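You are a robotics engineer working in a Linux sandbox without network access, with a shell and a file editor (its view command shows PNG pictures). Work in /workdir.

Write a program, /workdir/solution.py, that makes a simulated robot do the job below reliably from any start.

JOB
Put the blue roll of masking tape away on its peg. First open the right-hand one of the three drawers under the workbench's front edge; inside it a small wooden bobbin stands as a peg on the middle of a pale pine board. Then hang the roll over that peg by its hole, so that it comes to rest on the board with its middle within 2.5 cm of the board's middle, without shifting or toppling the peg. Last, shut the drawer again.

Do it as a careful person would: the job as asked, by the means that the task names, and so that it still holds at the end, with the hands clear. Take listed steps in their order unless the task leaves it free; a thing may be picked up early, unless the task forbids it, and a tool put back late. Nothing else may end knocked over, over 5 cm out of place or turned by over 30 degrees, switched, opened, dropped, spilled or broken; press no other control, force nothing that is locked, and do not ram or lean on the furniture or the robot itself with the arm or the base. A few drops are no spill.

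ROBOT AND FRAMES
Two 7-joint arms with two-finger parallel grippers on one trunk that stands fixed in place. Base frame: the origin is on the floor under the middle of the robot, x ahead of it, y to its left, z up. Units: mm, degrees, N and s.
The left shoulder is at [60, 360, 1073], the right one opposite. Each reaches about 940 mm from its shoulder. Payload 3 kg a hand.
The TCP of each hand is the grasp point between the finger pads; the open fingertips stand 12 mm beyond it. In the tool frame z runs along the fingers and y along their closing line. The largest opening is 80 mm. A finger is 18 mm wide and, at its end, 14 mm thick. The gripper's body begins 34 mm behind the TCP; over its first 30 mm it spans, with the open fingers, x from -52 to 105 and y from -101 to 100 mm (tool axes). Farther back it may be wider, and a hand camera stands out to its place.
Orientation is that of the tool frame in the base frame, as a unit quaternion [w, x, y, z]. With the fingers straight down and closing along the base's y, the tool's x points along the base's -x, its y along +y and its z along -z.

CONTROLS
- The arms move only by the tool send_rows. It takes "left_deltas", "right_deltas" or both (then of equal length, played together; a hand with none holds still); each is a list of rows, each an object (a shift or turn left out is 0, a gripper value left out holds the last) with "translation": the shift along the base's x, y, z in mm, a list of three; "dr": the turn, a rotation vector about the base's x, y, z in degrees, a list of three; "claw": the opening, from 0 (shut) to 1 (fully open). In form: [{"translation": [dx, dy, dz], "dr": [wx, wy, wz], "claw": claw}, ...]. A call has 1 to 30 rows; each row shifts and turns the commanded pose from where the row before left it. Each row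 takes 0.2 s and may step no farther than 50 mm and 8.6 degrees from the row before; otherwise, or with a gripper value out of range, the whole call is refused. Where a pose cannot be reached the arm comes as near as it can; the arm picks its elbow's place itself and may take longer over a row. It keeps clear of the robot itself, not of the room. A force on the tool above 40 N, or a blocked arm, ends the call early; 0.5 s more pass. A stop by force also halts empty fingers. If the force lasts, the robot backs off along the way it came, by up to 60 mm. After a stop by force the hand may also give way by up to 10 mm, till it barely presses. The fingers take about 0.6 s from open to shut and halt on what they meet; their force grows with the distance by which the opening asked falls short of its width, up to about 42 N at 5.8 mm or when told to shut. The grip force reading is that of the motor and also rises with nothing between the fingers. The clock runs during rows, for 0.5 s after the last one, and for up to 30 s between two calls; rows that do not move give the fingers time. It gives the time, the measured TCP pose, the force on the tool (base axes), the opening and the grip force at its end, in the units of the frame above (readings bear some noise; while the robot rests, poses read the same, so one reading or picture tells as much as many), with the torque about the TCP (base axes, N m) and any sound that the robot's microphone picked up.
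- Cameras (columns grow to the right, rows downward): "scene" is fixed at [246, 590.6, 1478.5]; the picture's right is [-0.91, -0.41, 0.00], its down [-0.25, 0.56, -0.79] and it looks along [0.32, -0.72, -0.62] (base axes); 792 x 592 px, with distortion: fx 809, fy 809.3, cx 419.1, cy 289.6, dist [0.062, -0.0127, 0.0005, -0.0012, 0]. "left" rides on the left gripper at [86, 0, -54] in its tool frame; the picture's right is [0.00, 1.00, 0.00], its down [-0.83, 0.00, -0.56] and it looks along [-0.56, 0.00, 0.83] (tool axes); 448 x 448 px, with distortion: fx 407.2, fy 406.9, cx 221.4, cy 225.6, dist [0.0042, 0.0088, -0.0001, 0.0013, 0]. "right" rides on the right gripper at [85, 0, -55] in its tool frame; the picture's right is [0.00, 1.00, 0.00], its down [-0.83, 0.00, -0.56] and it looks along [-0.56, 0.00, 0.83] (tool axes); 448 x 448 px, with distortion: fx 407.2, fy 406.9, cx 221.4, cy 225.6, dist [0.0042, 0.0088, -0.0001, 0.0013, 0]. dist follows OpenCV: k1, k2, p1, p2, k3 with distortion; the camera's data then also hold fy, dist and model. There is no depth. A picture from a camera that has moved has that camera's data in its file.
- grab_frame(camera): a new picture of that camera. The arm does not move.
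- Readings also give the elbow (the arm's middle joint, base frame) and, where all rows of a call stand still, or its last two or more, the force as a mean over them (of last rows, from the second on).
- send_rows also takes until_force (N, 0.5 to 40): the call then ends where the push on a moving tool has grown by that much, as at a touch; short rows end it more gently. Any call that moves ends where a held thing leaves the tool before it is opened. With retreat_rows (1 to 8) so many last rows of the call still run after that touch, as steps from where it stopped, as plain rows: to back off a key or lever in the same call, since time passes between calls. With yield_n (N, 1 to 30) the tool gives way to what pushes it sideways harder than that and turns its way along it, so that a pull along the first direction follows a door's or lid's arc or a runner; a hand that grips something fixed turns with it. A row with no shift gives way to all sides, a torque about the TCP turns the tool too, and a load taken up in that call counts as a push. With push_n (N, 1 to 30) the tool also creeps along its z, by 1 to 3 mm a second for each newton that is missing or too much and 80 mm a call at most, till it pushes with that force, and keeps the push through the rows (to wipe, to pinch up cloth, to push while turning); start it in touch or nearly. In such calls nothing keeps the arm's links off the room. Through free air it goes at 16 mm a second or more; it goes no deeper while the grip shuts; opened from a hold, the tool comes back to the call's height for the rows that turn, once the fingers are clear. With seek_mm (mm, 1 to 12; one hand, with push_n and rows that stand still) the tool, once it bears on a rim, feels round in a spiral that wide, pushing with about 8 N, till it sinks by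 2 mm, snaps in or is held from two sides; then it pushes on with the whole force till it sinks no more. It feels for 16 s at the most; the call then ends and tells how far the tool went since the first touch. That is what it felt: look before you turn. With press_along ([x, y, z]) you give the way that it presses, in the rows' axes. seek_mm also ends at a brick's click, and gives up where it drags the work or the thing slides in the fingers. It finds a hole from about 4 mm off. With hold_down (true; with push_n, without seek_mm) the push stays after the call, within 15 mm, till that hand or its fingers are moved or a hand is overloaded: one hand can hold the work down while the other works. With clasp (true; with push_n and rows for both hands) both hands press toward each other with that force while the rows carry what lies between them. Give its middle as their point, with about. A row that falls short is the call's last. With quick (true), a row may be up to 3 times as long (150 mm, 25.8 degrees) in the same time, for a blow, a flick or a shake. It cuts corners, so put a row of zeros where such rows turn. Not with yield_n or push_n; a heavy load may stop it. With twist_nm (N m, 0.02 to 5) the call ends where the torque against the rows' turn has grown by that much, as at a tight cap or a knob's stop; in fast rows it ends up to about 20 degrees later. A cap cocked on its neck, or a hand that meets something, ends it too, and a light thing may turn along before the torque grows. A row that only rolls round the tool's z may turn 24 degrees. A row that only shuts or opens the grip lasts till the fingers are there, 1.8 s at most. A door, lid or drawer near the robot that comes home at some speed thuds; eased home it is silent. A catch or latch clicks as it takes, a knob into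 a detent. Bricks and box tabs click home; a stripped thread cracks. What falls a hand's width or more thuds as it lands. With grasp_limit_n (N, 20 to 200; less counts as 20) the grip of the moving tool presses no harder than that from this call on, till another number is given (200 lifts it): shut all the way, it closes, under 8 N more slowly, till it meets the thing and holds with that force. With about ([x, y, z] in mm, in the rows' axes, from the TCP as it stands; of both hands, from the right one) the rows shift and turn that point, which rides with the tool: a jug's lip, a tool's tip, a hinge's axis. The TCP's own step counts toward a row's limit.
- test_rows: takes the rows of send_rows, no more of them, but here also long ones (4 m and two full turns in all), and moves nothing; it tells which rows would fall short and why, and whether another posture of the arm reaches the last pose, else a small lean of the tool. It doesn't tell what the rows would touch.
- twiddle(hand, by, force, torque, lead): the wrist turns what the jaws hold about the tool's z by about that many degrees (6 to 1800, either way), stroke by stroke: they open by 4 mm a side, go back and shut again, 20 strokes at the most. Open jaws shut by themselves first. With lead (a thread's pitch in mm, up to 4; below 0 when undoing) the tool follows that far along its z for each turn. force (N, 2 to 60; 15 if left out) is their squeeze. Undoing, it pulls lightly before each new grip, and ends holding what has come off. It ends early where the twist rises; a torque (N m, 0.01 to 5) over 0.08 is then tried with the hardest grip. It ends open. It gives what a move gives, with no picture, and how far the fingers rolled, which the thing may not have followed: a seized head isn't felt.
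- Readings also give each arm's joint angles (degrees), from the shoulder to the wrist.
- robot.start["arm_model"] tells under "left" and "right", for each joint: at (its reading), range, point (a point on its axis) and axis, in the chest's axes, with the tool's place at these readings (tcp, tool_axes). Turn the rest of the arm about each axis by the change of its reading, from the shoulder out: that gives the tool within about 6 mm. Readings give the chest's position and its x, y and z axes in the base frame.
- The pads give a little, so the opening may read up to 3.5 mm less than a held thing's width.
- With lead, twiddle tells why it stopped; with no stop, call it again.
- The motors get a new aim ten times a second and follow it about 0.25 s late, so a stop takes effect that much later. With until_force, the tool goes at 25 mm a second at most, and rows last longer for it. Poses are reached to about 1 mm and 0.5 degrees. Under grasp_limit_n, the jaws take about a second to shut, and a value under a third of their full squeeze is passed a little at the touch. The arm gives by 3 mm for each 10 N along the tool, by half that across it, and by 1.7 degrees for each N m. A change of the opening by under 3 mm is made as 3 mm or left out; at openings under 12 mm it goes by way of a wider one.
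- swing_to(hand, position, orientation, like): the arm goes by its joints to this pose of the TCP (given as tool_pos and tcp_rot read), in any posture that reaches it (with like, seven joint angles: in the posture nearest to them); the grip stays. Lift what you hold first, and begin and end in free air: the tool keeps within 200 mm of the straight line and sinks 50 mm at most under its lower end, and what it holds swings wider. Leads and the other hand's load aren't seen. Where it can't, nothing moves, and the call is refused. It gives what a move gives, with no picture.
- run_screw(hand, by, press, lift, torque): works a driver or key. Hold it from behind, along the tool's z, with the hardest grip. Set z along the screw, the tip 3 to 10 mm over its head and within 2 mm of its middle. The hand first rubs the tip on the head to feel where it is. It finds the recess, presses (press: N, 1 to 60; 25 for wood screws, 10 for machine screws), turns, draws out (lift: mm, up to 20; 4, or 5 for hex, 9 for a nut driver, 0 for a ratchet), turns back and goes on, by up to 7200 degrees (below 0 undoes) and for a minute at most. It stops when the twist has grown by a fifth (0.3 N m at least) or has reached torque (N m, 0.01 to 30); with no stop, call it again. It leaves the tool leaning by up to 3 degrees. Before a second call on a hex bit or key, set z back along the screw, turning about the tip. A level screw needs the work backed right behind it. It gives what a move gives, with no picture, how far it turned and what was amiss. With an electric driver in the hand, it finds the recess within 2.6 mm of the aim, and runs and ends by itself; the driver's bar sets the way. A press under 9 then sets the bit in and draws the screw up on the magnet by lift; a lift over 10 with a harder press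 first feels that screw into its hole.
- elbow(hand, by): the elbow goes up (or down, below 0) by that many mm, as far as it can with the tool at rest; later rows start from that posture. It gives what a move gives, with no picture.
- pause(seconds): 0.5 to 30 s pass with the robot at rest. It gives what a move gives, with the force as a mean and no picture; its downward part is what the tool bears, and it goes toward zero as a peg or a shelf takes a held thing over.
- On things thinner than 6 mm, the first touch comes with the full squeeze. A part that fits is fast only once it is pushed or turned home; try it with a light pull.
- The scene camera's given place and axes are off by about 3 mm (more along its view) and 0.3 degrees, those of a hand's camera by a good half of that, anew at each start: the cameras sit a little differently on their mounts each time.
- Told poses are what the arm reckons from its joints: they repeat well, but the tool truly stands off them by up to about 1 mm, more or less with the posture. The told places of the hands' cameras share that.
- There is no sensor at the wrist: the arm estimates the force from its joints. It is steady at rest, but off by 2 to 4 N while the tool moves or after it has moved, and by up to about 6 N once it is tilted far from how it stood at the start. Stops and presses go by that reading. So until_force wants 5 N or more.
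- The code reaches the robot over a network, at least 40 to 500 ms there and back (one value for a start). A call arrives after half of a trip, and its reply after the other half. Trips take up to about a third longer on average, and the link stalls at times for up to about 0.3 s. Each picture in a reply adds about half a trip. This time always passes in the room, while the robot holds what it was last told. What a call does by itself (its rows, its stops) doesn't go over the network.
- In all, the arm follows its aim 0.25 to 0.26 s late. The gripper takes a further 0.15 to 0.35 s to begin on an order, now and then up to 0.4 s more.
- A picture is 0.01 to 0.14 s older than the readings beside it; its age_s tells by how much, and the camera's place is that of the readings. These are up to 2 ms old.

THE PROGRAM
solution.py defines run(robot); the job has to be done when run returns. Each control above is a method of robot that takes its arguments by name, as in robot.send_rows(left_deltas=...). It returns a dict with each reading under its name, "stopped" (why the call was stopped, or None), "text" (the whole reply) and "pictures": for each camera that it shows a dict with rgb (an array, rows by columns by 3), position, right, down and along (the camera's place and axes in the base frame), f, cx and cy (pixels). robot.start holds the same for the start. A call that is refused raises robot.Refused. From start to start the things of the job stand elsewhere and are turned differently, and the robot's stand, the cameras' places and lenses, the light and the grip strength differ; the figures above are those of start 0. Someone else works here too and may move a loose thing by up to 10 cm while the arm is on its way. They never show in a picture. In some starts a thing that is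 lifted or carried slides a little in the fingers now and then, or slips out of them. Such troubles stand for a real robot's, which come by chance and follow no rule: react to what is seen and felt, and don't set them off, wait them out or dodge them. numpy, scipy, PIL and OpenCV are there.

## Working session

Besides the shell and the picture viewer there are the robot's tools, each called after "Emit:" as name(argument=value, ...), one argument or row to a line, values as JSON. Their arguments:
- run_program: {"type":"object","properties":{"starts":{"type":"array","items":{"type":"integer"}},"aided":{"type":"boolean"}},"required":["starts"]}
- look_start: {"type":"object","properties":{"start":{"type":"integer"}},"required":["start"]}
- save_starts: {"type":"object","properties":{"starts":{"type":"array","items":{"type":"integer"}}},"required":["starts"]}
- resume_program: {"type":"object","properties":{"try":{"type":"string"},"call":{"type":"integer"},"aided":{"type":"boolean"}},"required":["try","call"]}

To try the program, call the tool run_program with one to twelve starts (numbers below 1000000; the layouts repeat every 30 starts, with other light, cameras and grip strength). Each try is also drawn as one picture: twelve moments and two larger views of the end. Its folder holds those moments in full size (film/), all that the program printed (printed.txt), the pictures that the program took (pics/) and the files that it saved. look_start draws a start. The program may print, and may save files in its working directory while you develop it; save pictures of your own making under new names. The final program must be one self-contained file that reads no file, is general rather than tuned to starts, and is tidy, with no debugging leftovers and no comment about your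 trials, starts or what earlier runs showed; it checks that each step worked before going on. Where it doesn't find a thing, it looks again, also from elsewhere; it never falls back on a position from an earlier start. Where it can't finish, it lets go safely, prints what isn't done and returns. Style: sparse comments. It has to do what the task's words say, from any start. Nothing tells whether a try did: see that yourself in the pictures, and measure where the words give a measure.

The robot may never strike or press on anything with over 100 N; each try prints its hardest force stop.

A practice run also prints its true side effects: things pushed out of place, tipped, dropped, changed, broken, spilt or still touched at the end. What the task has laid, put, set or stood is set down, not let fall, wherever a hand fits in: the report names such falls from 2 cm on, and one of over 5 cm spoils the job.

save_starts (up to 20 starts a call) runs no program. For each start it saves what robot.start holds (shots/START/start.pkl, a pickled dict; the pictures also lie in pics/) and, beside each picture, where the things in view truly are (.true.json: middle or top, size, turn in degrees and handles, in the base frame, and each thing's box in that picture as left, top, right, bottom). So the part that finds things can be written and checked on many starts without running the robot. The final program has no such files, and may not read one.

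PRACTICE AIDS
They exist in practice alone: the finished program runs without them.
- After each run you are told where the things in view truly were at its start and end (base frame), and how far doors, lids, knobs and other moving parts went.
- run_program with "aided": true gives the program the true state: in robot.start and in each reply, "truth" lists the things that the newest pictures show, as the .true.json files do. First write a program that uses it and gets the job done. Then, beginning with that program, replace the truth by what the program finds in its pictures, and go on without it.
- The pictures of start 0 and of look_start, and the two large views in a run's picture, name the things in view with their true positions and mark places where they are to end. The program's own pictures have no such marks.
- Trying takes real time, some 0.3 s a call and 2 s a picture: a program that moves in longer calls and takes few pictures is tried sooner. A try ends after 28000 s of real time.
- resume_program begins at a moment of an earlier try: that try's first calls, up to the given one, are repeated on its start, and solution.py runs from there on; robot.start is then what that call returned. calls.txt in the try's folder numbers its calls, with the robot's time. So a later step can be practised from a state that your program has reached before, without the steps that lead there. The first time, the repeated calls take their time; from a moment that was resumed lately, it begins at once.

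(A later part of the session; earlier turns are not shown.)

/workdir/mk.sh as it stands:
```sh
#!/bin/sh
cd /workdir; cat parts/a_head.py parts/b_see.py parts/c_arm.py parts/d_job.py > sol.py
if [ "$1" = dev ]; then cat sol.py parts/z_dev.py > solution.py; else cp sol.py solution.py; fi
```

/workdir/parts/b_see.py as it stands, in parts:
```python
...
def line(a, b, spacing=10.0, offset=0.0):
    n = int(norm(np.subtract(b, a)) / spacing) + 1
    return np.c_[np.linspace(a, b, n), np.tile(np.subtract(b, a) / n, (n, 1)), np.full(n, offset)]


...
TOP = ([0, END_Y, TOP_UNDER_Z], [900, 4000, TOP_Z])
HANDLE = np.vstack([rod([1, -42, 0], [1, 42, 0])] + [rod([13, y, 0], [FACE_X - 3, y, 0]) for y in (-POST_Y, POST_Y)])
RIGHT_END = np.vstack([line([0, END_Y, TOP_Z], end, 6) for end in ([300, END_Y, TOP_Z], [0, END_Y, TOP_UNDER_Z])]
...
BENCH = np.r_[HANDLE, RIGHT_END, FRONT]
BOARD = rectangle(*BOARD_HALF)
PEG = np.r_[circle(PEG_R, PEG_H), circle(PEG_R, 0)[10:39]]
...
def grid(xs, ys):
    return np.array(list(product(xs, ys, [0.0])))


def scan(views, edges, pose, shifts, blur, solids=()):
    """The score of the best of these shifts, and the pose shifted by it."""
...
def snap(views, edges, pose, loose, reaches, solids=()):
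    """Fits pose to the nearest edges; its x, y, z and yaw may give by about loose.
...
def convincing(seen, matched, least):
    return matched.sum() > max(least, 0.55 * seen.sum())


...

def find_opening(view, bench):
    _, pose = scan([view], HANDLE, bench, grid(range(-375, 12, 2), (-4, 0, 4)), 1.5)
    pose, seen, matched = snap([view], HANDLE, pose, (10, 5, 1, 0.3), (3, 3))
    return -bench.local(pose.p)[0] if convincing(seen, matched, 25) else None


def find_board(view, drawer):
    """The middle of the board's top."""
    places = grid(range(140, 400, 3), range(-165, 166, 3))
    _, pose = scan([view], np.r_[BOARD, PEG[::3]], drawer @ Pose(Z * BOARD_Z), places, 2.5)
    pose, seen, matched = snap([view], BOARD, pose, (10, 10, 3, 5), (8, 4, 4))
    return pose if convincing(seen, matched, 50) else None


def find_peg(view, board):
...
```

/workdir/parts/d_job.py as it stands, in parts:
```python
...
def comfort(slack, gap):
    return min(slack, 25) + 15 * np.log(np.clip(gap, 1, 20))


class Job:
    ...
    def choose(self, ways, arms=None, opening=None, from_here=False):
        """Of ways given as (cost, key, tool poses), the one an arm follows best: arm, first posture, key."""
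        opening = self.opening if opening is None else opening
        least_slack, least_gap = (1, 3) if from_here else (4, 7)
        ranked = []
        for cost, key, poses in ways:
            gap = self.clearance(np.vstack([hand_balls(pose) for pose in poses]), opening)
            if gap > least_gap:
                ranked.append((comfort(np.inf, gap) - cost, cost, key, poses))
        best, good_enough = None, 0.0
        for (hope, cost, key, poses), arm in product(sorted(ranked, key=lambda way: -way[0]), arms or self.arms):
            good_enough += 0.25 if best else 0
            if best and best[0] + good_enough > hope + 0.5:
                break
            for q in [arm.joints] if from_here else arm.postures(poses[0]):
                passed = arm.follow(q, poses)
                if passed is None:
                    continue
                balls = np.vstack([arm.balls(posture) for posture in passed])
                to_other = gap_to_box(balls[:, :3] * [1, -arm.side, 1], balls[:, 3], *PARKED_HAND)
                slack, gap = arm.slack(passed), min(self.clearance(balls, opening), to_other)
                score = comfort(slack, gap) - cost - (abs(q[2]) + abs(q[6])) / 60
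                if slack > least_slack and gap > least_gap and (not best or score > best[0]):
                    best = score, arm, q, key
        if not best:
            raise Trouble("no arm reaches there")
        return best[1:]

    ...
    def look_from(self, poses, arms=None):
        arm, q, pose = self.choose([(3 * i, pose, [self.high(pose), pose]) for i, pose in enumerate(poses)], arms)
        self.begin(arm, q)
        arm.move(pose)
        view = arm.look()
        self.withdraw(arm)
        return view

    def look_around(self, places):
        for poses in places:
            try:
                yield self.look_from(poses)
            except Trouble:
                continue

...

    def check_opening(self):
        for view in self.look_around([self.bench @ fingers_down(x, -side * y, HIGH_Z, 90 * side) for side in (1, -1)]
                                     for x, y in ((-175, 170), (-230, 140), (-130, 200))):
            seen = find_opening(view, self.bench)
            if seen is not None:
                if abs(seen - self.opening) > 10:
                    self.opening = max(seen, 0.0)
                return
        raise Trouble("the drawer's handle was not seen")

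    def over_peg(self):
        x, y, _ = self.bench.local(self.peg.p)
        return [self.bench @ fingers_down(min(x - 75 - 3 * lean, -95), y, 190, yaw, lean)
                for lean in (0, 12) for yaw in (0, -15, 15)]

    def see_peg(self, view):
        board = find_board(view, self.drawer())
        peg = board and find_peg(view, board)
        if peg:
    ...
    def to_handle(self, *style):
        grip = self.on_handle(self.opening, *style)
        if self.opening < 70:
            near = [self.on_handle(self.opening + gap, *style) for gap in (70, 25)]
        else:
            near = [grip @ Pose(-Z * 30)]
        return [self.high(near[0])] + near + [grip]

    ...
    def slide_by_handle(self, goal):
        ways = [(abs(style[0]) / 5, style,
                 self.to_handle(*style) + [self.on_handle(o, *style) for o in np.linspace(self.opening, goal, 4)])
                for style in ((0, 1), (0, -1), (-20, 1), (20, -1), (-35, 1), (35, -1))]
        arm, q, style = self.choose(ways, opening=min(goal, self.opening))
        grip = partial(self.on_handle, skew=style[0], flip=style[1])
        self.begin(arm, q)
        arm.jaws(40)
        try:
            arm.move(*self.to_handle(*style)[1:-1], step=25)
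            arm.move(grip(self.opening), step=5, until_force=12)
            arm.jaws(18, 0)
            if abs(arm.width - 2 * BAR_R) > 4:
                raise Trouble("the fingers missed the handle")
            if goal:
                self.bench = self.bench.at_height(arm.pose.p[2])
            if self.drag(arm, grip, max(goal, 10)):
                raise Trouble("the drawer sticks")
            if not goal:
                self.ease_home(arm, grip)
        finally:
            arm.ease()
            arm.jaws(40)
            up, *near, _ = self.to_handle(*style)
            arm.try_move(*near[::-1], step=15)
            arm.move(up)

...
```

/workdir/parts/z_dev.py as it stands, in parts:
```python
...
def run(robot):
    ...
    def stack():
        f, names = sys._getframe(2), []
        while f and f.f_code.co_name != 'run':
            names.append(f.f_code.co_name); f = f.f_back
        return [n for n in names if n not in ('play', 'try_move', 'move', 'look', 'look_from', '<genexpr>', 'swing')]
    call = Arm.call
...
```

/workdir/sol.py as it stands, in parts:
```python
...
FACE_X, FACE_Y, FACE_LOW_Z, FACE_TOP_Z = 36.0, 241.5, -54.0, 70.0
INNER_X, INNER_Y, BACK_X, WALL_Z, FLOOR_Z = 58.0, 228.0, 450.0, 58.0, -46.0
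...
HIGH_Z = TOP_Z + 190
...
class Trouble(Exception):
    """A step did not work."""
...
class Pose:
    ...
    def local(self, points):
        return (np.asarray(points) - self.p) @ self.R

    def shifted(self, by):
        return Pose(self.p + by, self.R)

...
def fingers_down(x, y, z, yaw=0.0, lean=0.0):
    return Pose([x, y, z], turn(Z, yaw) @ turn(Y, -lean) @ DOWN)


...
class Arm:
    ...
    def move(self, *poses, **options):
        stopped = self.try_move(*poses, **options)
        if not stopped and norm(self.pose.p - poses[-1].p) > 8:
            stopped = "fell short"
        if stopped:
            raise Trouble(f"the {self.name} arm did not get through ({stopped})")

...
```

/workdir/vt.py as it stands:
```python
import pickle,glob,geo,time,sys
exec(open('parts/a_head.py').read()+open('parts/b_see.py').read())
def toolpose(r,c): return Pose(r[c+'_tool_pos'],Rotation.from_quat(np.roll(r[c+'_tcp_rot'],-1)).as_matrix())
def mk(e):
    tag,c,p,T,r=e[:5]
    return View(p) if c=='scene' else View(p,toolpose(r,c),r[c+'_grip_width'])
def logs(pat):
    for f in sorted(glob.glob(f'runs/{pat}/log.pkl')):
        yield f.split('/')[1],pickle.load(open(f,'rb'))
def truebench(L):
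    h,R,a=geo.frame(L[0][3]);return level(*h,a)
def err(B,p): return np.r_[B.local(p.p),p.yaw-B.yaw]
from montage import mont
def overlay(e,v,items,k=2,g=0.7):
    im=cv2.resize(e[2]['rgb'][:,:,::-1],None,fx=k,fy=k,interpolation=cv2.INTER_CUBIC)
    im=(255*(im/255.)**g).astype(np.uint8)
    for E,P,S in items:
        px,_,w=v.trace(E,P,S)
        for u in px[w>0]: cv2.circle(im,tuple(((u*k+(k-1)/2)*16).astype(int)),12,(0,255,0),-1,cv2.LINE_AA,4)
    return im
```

View /workdir/v/a.png

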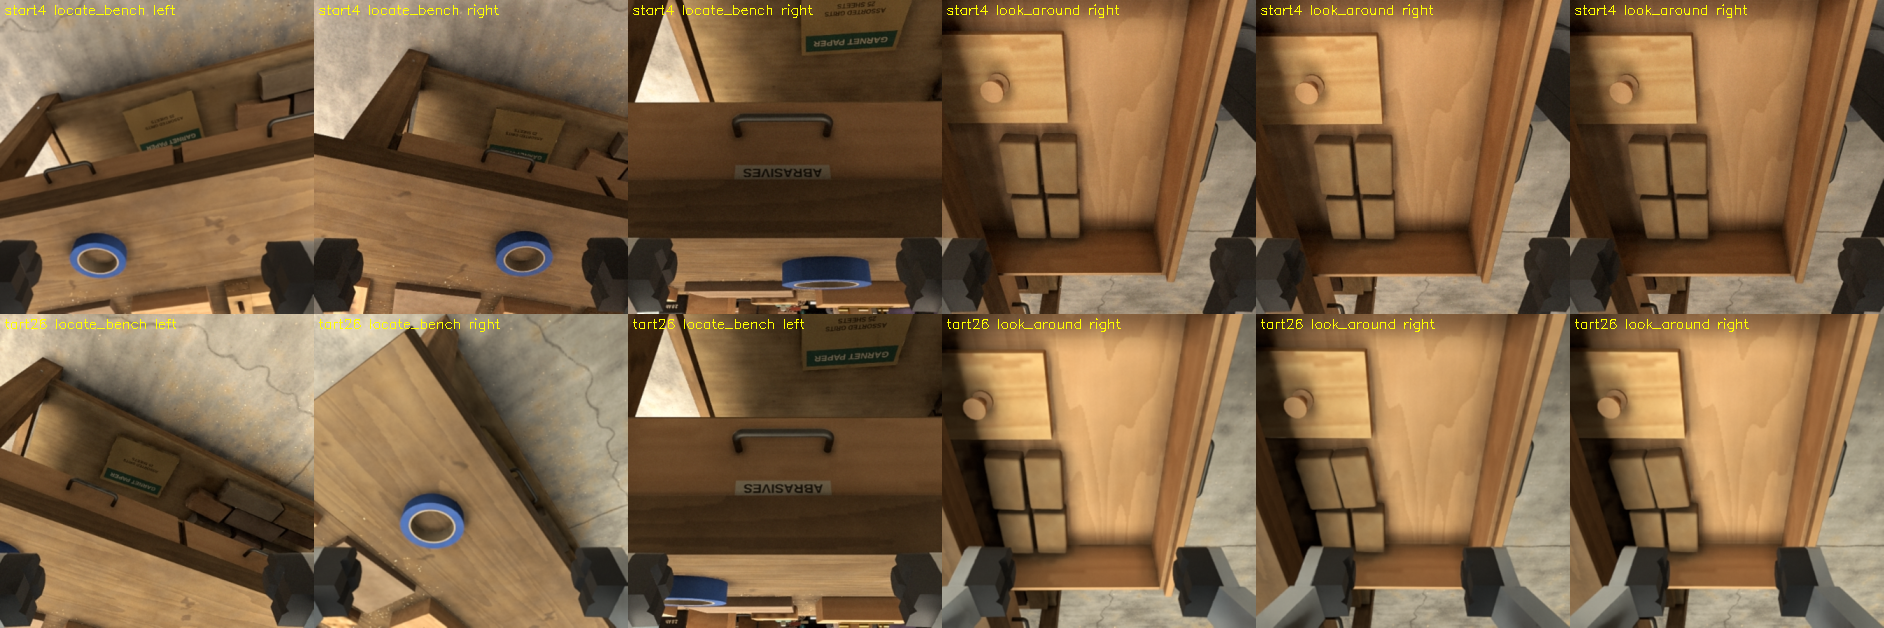

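```bash
cd /workdir && python - <<'EOF'
s=open('parts/b_see.py').read()
s=s.replace('''BOARD = rectangle''','''RIM = np.vstack([line([x, -INNER_Y, z], [x, INNER_Y, z]) for x, z in ((FACE_X, FACE_TOP_Z), (INNER_X, WALL_Z))]
                + [line([INNER_X, side * y, WALL_Z], [BACK_X, side * y, WALL_Z])
                   for side in (-1, 1) for y in (INNER_Y, INNER_Y + 8)])
DRAWER = np.r_[HANDLE, RIM]
BOARD = rectangle''')
s=s.replace('''HANDLE = np''','''FACE = ([FACE_X, -FACE_Y, FACE_LOW_Z], [FACE_X + 14, FACE_Y, FACE_TOP_Z])
HANDLE = np''')
a=s.index('def find_opening');b=s.index('def find_board')
s=s[:a]+'''def find_opening(view, bench):
    def solids(opening):
        return [FACE, np.add(TOP, X * opening)]

    sideways = grid([0], (-4, 0, 4))
    opening = max(range(-10, 370, 2),
                  key=lambda o: scan([view], DRAWER, bench @ Pose(-X * o), sideways, 1.5, solids(o))[0])
    pose, seen, matched = snap([view], DRAWER, bench @ Pose(-X * opening), (10, 5, 2, 0.5), (5, 3, 3), solids(opening))
    if convincing(seen, matched, 40) and convincing(seen[:len(HANDLE)], matched[:len(HANDLE)], 30):
        return -bench.local(pose.p)[0]
    return None


'''+s[b:]
open('parts/b_see.py','w').write(s)
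s=open('parts/d_job.py').read()
a=s.index('    def check_opening(');b=s.index('    def over_peg')
s=s[:a]+'''    def check_opening(self):
        """Looks down on the drawer's front; where it is not as reckoned, a second look has to agree."""
        def over_front():
            for x, y in ((35, 150), (20, 100), (45, 200), (0, 150)):
                x = min(x - self.opening, -120)
                yield [self.bench @ fingers_down(x, -side * y, HIGH_Z, 90 * side) for side in (1, -1)]

        reckoned, last = self.opening, np.inf
        for view in self.look_around(over_front()):
            seen = find_opening(view, self.bench)
            if seen is not None:
                self.opening = reckoned if abs(seen - reckoned) < 10 else max(seen, 0.0)
                if self.opening == reckoned or abs(seen - last) < 8:
                    return
                last = seen
        raise Trouble("the drawer's front was not seen")

'''+s[b:]
s=s.replace('''            arm.move(*self.to_handle(*style)[1:-1], step=25)
            arm.move(grip(self.opening), step=5, until_force=12)
''','''            up, *down = self.to_handle(*style)
            arm.move(up.shifted(-Z * 120))
            arm.move(*down, step=5, until_force=15)
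''')
s=s.replace('''arms or self.arms):
            good''','''arms or self.arms):
            good''').replace("score = comfort(slack, gap) - cost - (abs(q[2]) + abs(q[6])) / 60","score = comfort(slack, gap) - cost - (abs(q[2]) + np.abs(q - arm.joints).max()) / 60")
s=s.replace("[(3 * i, pose,","[(i, pose,")
open('parts/d_job.py','w').write(s)
EOF
./mk.sh dev
cat > t5.py <<'EOF'
from vt import *
for n,L in logs(sys.argv[1]):
    B=truebench(L)
    for e in L:
        if e[0] in('rim','look_around','check_opening'):
            t=time.time();print(n,e[0],e[3]['right bench drawer']['now'],find_opening(mk(e),B),'%.1f'%(time.time()-t))
EOF
python t5.py '00[57]_*'; sed -i "s/'look_from', /'look_from', 'look_around', /" parts/z_dev.py; ./mk.sh dev;  cut -c1-200 runs/007_start23/moves.txt | sed -n '36,150p'
```

```text
005_start1 rim 175.2 None 0.1
005_start1 rim 350.4 None 0.1
005_start16 rim 174.0 173.88872097589444 0.1
005_start16 rim 350.3 350.16174788530907 0.1
005_start2 rim 173.2 171.9090329453191 0.1
005_start2 rim 350.5 349.0552695160721 0.1
005_start23 rim 174.7 174.43395973040631 0.1
005_start24 rim 174.5 174.30690299361422 0.1
005_start24 rim 350.5 350.1998331960691 0.1
005_start26 rim 174.6 174.416401961819 0.1
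005_start29 rim 174.0 174.055343745241 0.1
005_start29 rim 350.5 350.6265103540928 0.1
005_start3 rim 173.8 172.18908021321198 0.1
005_start3 rim 350.7 349.21523177382187 0.1
005_start5 rim 174.2 None 0.1
005_start5 rim 349.9 None 0.1
005_start6 rim 174.3 172.7512608375182 0.1
005_start7 rim 174.6 177.2627358145445 0.1
005_start7 rim 350.8 353.5689114363453 0.1
005_start8 rim 173.6 174.64797689510507 0.1
005_start8 rim 351.1 352.21195072358927 0.1
007_start23 look_around 352.4 None 0.1
007_start23 look_around 352.4 354.3705583679143 0.1
007_start23 look_around 352.4 None 0.1
007_start23 look_around 352.4 None 0.1
007_start23 look_around -0.0 0.3605287712059952 0.1
007_start26 look_around 352.5 None 0.1
007_start26 look_around 358.8 None 0.1
007_start26 look_around 358.7 None 0.1
007_start4 look_around 353.8 None 0.1
007_start4 look_around 353.8 None 0.1
007_start4 look_around 353.7 None 0.1
71.9 left park<begin [ 399.6  501.  1130. ] F [ 0.8 -1.9  1. ] w 60.0 q [-22. -34.   0. 143.   0.  72. -23.] 
74.9 right begin<look_around [ 693.8  -55.6 1050. ] F [-0.1 -0.3  1.4] w 80.0 q [  25.   29.    1.   81.   -0.   70. -110.] 
75.9 right look_around<check_opening [ 693.7  -56.  1050. ] F [-0.2 -0.8  1.1] w 80.0 q [  25.   29.    1.   81.   -0.   70. -110.] 
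   picture 3 look_around right tape [759.0, 311.0, 875.0] 0 drawer 352.4 peg [763.0, 100.0, 721.0]
   find_opening None (0.0 s)
77.8 right begin<look_around [ 633.3  -74.5 1050.6] F [ 0.6  0.  -0.1] w 80.0 q [  25.   17.    2.   99.   -0.   64. -109.] 
78.8 right look_around<check_opening [ 633.9  -73.5 1049.1] F [ 0.1 -0.6  0.7] w 80.0 q [  25.   17.    2.   98.   -1.   64. -109.] 
   picture 4 look_around right tape [759.0, 311.0, 875.0] 0 drawer 352.4 peg [763.0, 100.0, 721.0]
   find_opening 347.0977391736723 (0.0 s)
82.5 right begin<look_around [ 554.6   45.7 1050.2] F [ 1.3 -1.2  0.2] w 80.0 q [41. 17. -2. 99.  0. 64. -7.] 
83.5 right look_around<locate_peg [ 554.6   45.4 1050.1] F [ 1.4 -0.9  0. ] w 80.0 q [ 41.  17.  -2. 100.   1.  64.  -6.] 
   picture 5 look_around right tape [759.0, 311.0, 875.0] 0 drawer 352.4 peg [763.0, 100.0, 721.0]
   find_board [763.6  99.7 703.6] yaw 45.5 tilt 0.0 (0.6 s)
   find_peg [763.9 100.  703.6] yaw 45.5 tilt 0.0 (0.1 s)
   picture 6 locate_roll scene tape [759.0, 311.0, 875.0] 0 drawer 352.4 peg [763.0, 100.0, 721.0]
   find_roll None (1.4 s)
87.9 right begin<look_around [ 638.7  131.3 1050.4] F [-0.4 -0.6  0.3] w 80.0 q [41. 35. -1. 74.  2. 61. -6.] 
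89.1 right look_around<locate_roll [ 638.   130.4 1110. ] F [-0.5  0.9 -0.3] w 80.0 q [40. 33. -0. 68.  1. 69. -6.] 
   picture 7 look_around right tape [759.0, 311.0, 875.0] 0 drawer 352.4 peg [763.0, 100.0, 721.0]
   find_roll [762.  314.6 872.5] yaw 45.7 tilt 0.0 (0.4 s)
   plan_pick left [ -0.2   7.4   0.1 125.4  -1.1  14.2   1.5] -45 [  5.2 -47.    8. ] yaw -0.0 tilt 147.0 (0.6 s)
93.7 right park<begin [ 399.5 -500.5 1130. ] F [ 0.1  1.1 -1.1] w 80.0 q [-22. -34.   0. 143.  -0.  72. -22.] 
96.8 left begin<move_roll [ 706.9   42.1 1050.1] F [ 0.7 -1.9  1.7] w 60.0 q [26. 33.  1. 74. -1. 73. 72.] 
98.4 left move_roll<hang_roll [707.6  42.4 914.9] F [ 0.  -1.5  2.6] w 60.0 q [25. 40.  1. 83. -0. 57. 72.] 
   picture 8 move_roll left tape [759.0, 311.0, 875.0] 0 drawer 352.4 peg [763.0, 100.0, 721.0]
100.7 left withdraw<move_roll [ 708.    42.7 1048.6] F [ 0.5 -0.2 -0.5] w 60.0 q [25. 33.  1. 74. -0. 73. 72.] 
   find_board [760.  101.4 701.5] yaw 45.6 tilt 0.0 (0.5 s)
   find_peg [760.6 101.8 701.5] yaw 45.6 tilt 0.0 (0.1 s)
103.9 left begin<move_roll [ 706.   361.2 1049.7] F [ 1.9 -3.2  2. ] w 60.0 q [  0.   7.  -0. 126.  -1.  14.   1.] 
105.1 left jaws<pick [ 706.7  360.7 1050.1] F [ 1.2 -2.7  0.8] w 42.0 q [  0.   7.  -0. 125.  -1.  14.   1.] 
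106.6 left pick<move_roll [707.  361.1 966.5] F [ 2.6 -1.6  1.3] w 42.0 q [  0.  16.  -0. 128.  -1.   3.   1.] 
   picture 9 pick left tape [759.0, 311.0, 875.0] 0 drawer 352.4 peg [763.0, 100.0, 721.0]
   find_roll [758.1 313.  872.5] yaw 45.7 tilt 0.0 (0.5 s)
108.4 left pick<move_roll [703.5 359.7 965.4] F [ 0.7 -1.1  1.2] w 42.0 q [  1.  16.  -1. 128.  -1.   3.   2.] 
   picture 10 pick left tape [759.0, 311.0, 875.0] 0 drawer 352.4 peg [763.0, 100.0, 721.0]
   find_roll [758.2 313.  872.5] yaw 45.7 tilt 0.0 (0.5 s)
110.6 left pick<move_roll [737.6 359.8 912.2] F [ 1.8 -2.6  2.1] w 42.0 q [  2.  27.  -2. 121.  -1.  -1.   2.] 
   picture 11 pick left tape [759.0, 311.0, 875.0] 0 drawer 352.4 peg [763.0, 100.0, 721.0]
   find_roll [757.7 313.  872.5] yaw 45.7 tilt 0.0 (0.4 s)
113.7 left pick<move_roll [757.3 359.6 881.6] F [ 4.1 -3.1  2. ] w 42.0 q [  0.  33.  -1. 116.  -1.  -2.   2.] 
115.5 left jaws<pick [757.2 359.8 881.6] F [ 3.7 -3.3  2.2] w 16.8 q [  0.  33.  -0. 116.  -1.  -2.   2.] 
   picture 12 check_hold left tape [760.0, 314.0, 875.0] 0 drawer 352.4 peg [763.0, 100.0, 721.0]
   find_held_roll [756.8 315.5 872.9] yaw 0.5 tilt 1.2 (0.1 s)
   check_hold [  5.5 -44.2   6.9] yaw 0.0 tilt 146.0 (0.1 s)
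   plan_carry [711.9 123.5 722.8] yaw 66.7 tilt 146.0 (0.0 s)
117.1 left carry<move_roll [756.9 360.1 902.3] F [ 1.3 -3.4 -0.3] w 16.8 q [  1.  30.  -1. 116.  -1.   1.   2.] 
   picture 13 check_hold left tape [760.0, 314.0, 895.0] 0 drawer 352.4 peg [763.0, 100.0, 721.0]
   find_held_roll [758.1 316.3 894.2] yaw 0.6 tilt 0.5 (0.1 s)
   check_hold [  3.7 -43.8   7.2] yaw -0.0 tilt 146.8 (0.1 s)
121.3 left carry<move_roll [591.7 159.5 900.5] F [ 4.  -2.2  1.5] w 16.6 q [ 94.  49. -68. 122.  16.  43.  87.] 
   picture 14 check_hold left tape [635.0, 143.0, 893.0] 1 drawer 352.4 peg [763.0, 100.0, 721.0]
   find_held_roll [632.3 143.7 892.9] yaw 66.8 tilt 1.3 (0.1 s)
   check_hold [  3.2 -43.5   7.3] yaw -0.0 tilt 147.2 (0.1 s)
124.1 left carry<move_roll [591.9 161.3 774.7] F [ 3.5 -2.3  1.3] w 16.6 q [ 83.  59. -54. 119.  22.  32.  89.] 
   picture 15 check_hold left tape [635.0, 145.0, 767.0] 1 drawer 352.4 peg [763.0, 100.0, 721.0]
   find_held_roll [632.4 145.3 765.8] yaw 66.2 tilt 0.7 (0.1 s)
   check_hold [  3.6 -43.5   8.3] yaw 0.2 tilt 146.4 (0.1 s)
126.7 left carry<move_roll [711.6 123.4 773.4] F [ 2.4 -3.3 -1.1] w 16.6 q [ 66.  69. -51.  87.  19.  46.  90.] 
   picture 16 check_hold left tape [755.0, 107.0, 766.0] 1 drawer 352.4 peg [763.0, 100.0, 721.0]
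   find_held_roll [752.4 107.6 765.4] yaw 66.9 tilt 0.5 (0.0 s)
   check_hold [  3.3 -43.7   7.6] yaw 0.2 tilt 146.7 (0.1 s)
130.1 left touch_down<carry [711.6 123.1 731.5] F [ 4.  -5.2  0.8] w 16.6 q [ 64.  74. -48.  84.  20.  44.  92.] 
133.4 left touch_down<carry [712.6 122.2 722.8] F [ 3.4 -2.1  0.7] w 16.6 q [ 64.  75. -48.  83.  20.  44.  93.] stopped in row 13 (left hand): the force on the tool changed by as much as was asked; t
134.8 left jaws<move_roll [712.  123.5 722.7] F [ 2.9 -3.   0.3] w 26.7 q [ 64.  74. -48.  84.  20.  44.  92.] 
136.9 left withdraw<move_roll [711.5 123.6 773.3] F [ 2.9 -4.2  1.2] w 26.7 q [ 66.  69. -50.  88.  18.  46.  91.] 
140.1 left withdraw<move_roll [ 683.3   93.8 1050.3] F [ 4.5 -3.   2.3] w 26.7 q [ 80.  47. -67.  88.   9.  68.  86.] 
142.9 left begin<hang_roll [ 704.7   45.3 1050.4] F [ 2.  -2.4  1.8] w 26.7 q [26. 32. -0. 76.  0. 72. 72.] 
144.5 left hang_roll [705.4  44.8 914.3] F [ 1.4 -3.4  1.5] w 26.7 q [26. 40. -1. 84.  0. 56. 72.] 
   picture 17 hang_roll left tape [755.0, 108.0, 716.0] 0 drawer 352.4 peg [763.0, 100.0, 721.0]
146.8 left withdraw<hang_roll [ 705.    44.8 1048.8] F [ 3.1 -1.6  0.8] w 26.7 q [27. 32. -1. 75.  0. 72. 72.] 
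   find_roll [753.2 110.2 715.5] yaw 45.7 tilt 0.0 (0.5 s)
150.1 left begin<slide_by_wall [ 478.9  -31.6 1049.9] F [ 0.8 -1.7  0.9] w 26.7 q [ 41.   5.   2. 115.  -0.  59.  -1.] 
151.5 left jaws<slide_by_wall [ 479.1  -31.5 1049.7] F [ 0.7 -1.6  0.9] w 59.7 q [ 41.   5.   2. 115.   0.  59.  -1.] 
153.6 left slide_by_wall<slide_to [479.2 -31.7 818.1] F [ 1.4 -0.1  0.5] w 59.7 q [ 42.  28.   1. 122.  -1.  31.  -1.] 
156.2 left slide_by_wall<slide_to [479.2 -31.9 776.5] F [ 2.  -0.6  0.6] w 59.7 q [ 42.  33.   1. 120.  -1.  26.  -0.] 
158.3 left jaws<slide_by_wall [479.1 -32.  776.6] F [ 2.  -1.5  0.7] w 22.1 q [ 42.  33.   1. 120.  -1.  26.  -0.] 
160.3 left drag<slide_by_wall [518.2   7.9 776.4] F [-6.5 -5.6  2.3] w 22.1 q [ 36.  34.   1. 120.  -1.  27.  -6.] 
162.4 left drag<slide_by_wall [562.5  53.  776.5] F [-4.7 -8.6  1.4] w 22.1 q [ 31.  35.   1. 117.  -1.  28. -13.] 
164.4 left drag<slide_by_wall [604.9  96.2 776.5] F [-6.2 -6.8  0.7] w 22.1 q [ 25.  37.   1. 114.  -0.  30. -18.] 
165.4 left ease<slide_by_wall [604.9  96.2 776.5] F [-3.8 -5.4  1.1] w 22.1 q [ 25.  37.   0. 114.  -1.  29. -18.] 
167.2 left jaws<slide_by_wall [604.9  96.2 776.5] F [ 0.3 -2.6  0.4] w 60.0 q [ 25.  37.   1. 114.  -1.  29. -18.] 
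169.5 left slide_by_wall<slide_to [ 606.5   97.4 1049.2] F [ 1.6 -2.4 -1. ] w 60.0 q [ 24.  11.   2. 108.  -0.  61. -18.] 
172.0 left begin<slide_by_handle [ 554.8   44.7 1050.4] F [ 6.9 -3.3  1.1] w 60.0 q [ 44.  11.   3. 115. -61.  73.  33.] 
173.4 left jaws<slide_by_handle [ 554.9   44.9 1050.2] F [ 7.  -3.2  1. ] w 40.0 q [ 44.  11.   3. 115. -61.  73.  33.] 
176.7 left slide_by_handle<slide_to [555.   45.5 740.1] F [ 4.4 -3.1  3.5] w 40.0 q [ 47.  47.  -2. 107. -71.  59.  59.] 
178.7 left slide_by_handle<slide_to [571.1  62.8 724.1] F [ 4.1 -4.3  2.6] w 40.0 q [ 46.  49.  -4. 106. -74.  56.  61.] 
180.4 left jaws<slide_by_handle [572.   63.5 725.4] F [ 4.7 -1.4  4.7] w 9.8 q [ 46.  49.  -4. 106. -74.  56.  61.] 
182.4 left drag<slide_by_handle [607.   99.6 725.5] F [-5.6 -6.3  3.1] w 9.8 q [ 42.  50.  -6. 106. -76.  53.  59.] 
184.3 left drag<slide_by_handle [649.1 142.  725.4] F [-3.3 -3.5  2.9] w 9.8 q [ 39.  52.  -9. 103. -79.  51.  57.] 
186.3 left drag<slide_by_handle [686.7 180.4 724.1] F [-5.5 -5.5  0.9] w 9.8 q [ 46.  63. -16.  94. -85.  65.  65.] 
189.2 left drag<ease_home [694.  187.8 724.2] F [ 4.5 -5.1  1.3] w 9.8 q [ 46.  64. -17.  93. -86.  66.  66.] stopped in row 10 (left hand): the force on the tool changed by as much as was asked; the 
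190.7 left drag<ease_home [694.  187.8 724.2] F [ 4.4 -4.8  0.9] w 9.8 q [ 46.  65. -17.  93. -86.  67.  66.] stopped in row 4 (left hand): the force on the tool changed by as much as was asked; the c
191.7 left ease<slide_by_handle [694.  187.8 724.2] F [ 2.6 -2.2 -1.3] w 9.8 q [ 46.  65. -17.  93. -86.  67.  66.] 
193.2 left jaws<slide_by_handle [695.7 186.  726.4] F [ 4.  -2.4  0. ] w 39.8 q [ 46.  65. -17.  93. -86.  67.  66.] 
195.0 left slide_by_handle<slide_to [644.3 138.3 723.7] F [ 4.6 -2.6  1. ] w 39.8 q [ 39.  51.  -9. 104. -79.  49.  58.] 
197.9 left slide_by_handle<slide_to [ 645.6  138.7 1049.9] F [ 4.  -2.4  0.1] w 39.8 q [ 39.  12.  -7. 114. -66.  61.  27.] 
200.6 left park<begin [ 399.8  500.3 1129.9] F [ 1.9 -1.5  0.3] w 39.8 q [-22. -34.  -0. 143.   0.  72. -23.] 
203.7 right begin<look_around [ 693.4  -55.1 1050.3] F [-0.1 -0.7  0.8] w 80.0 q [  24.   29.    2.   81.   -1.   70. -109.] 
204.7 right look_around<check_opening [ 693.   -56.3 1049.4] F [ 0.8 -0.7  1.1] w 80.0 q [  24.   29.    2.   81.   -1.   70. -110.] 
   picture 18 look_around right tape [1002.0, 359.0, 716.0] 0 drawer -0.0 peg [1010.0, 351.0, 721.0]
   find_opening 0.899539582236818 (0.0 s)
```

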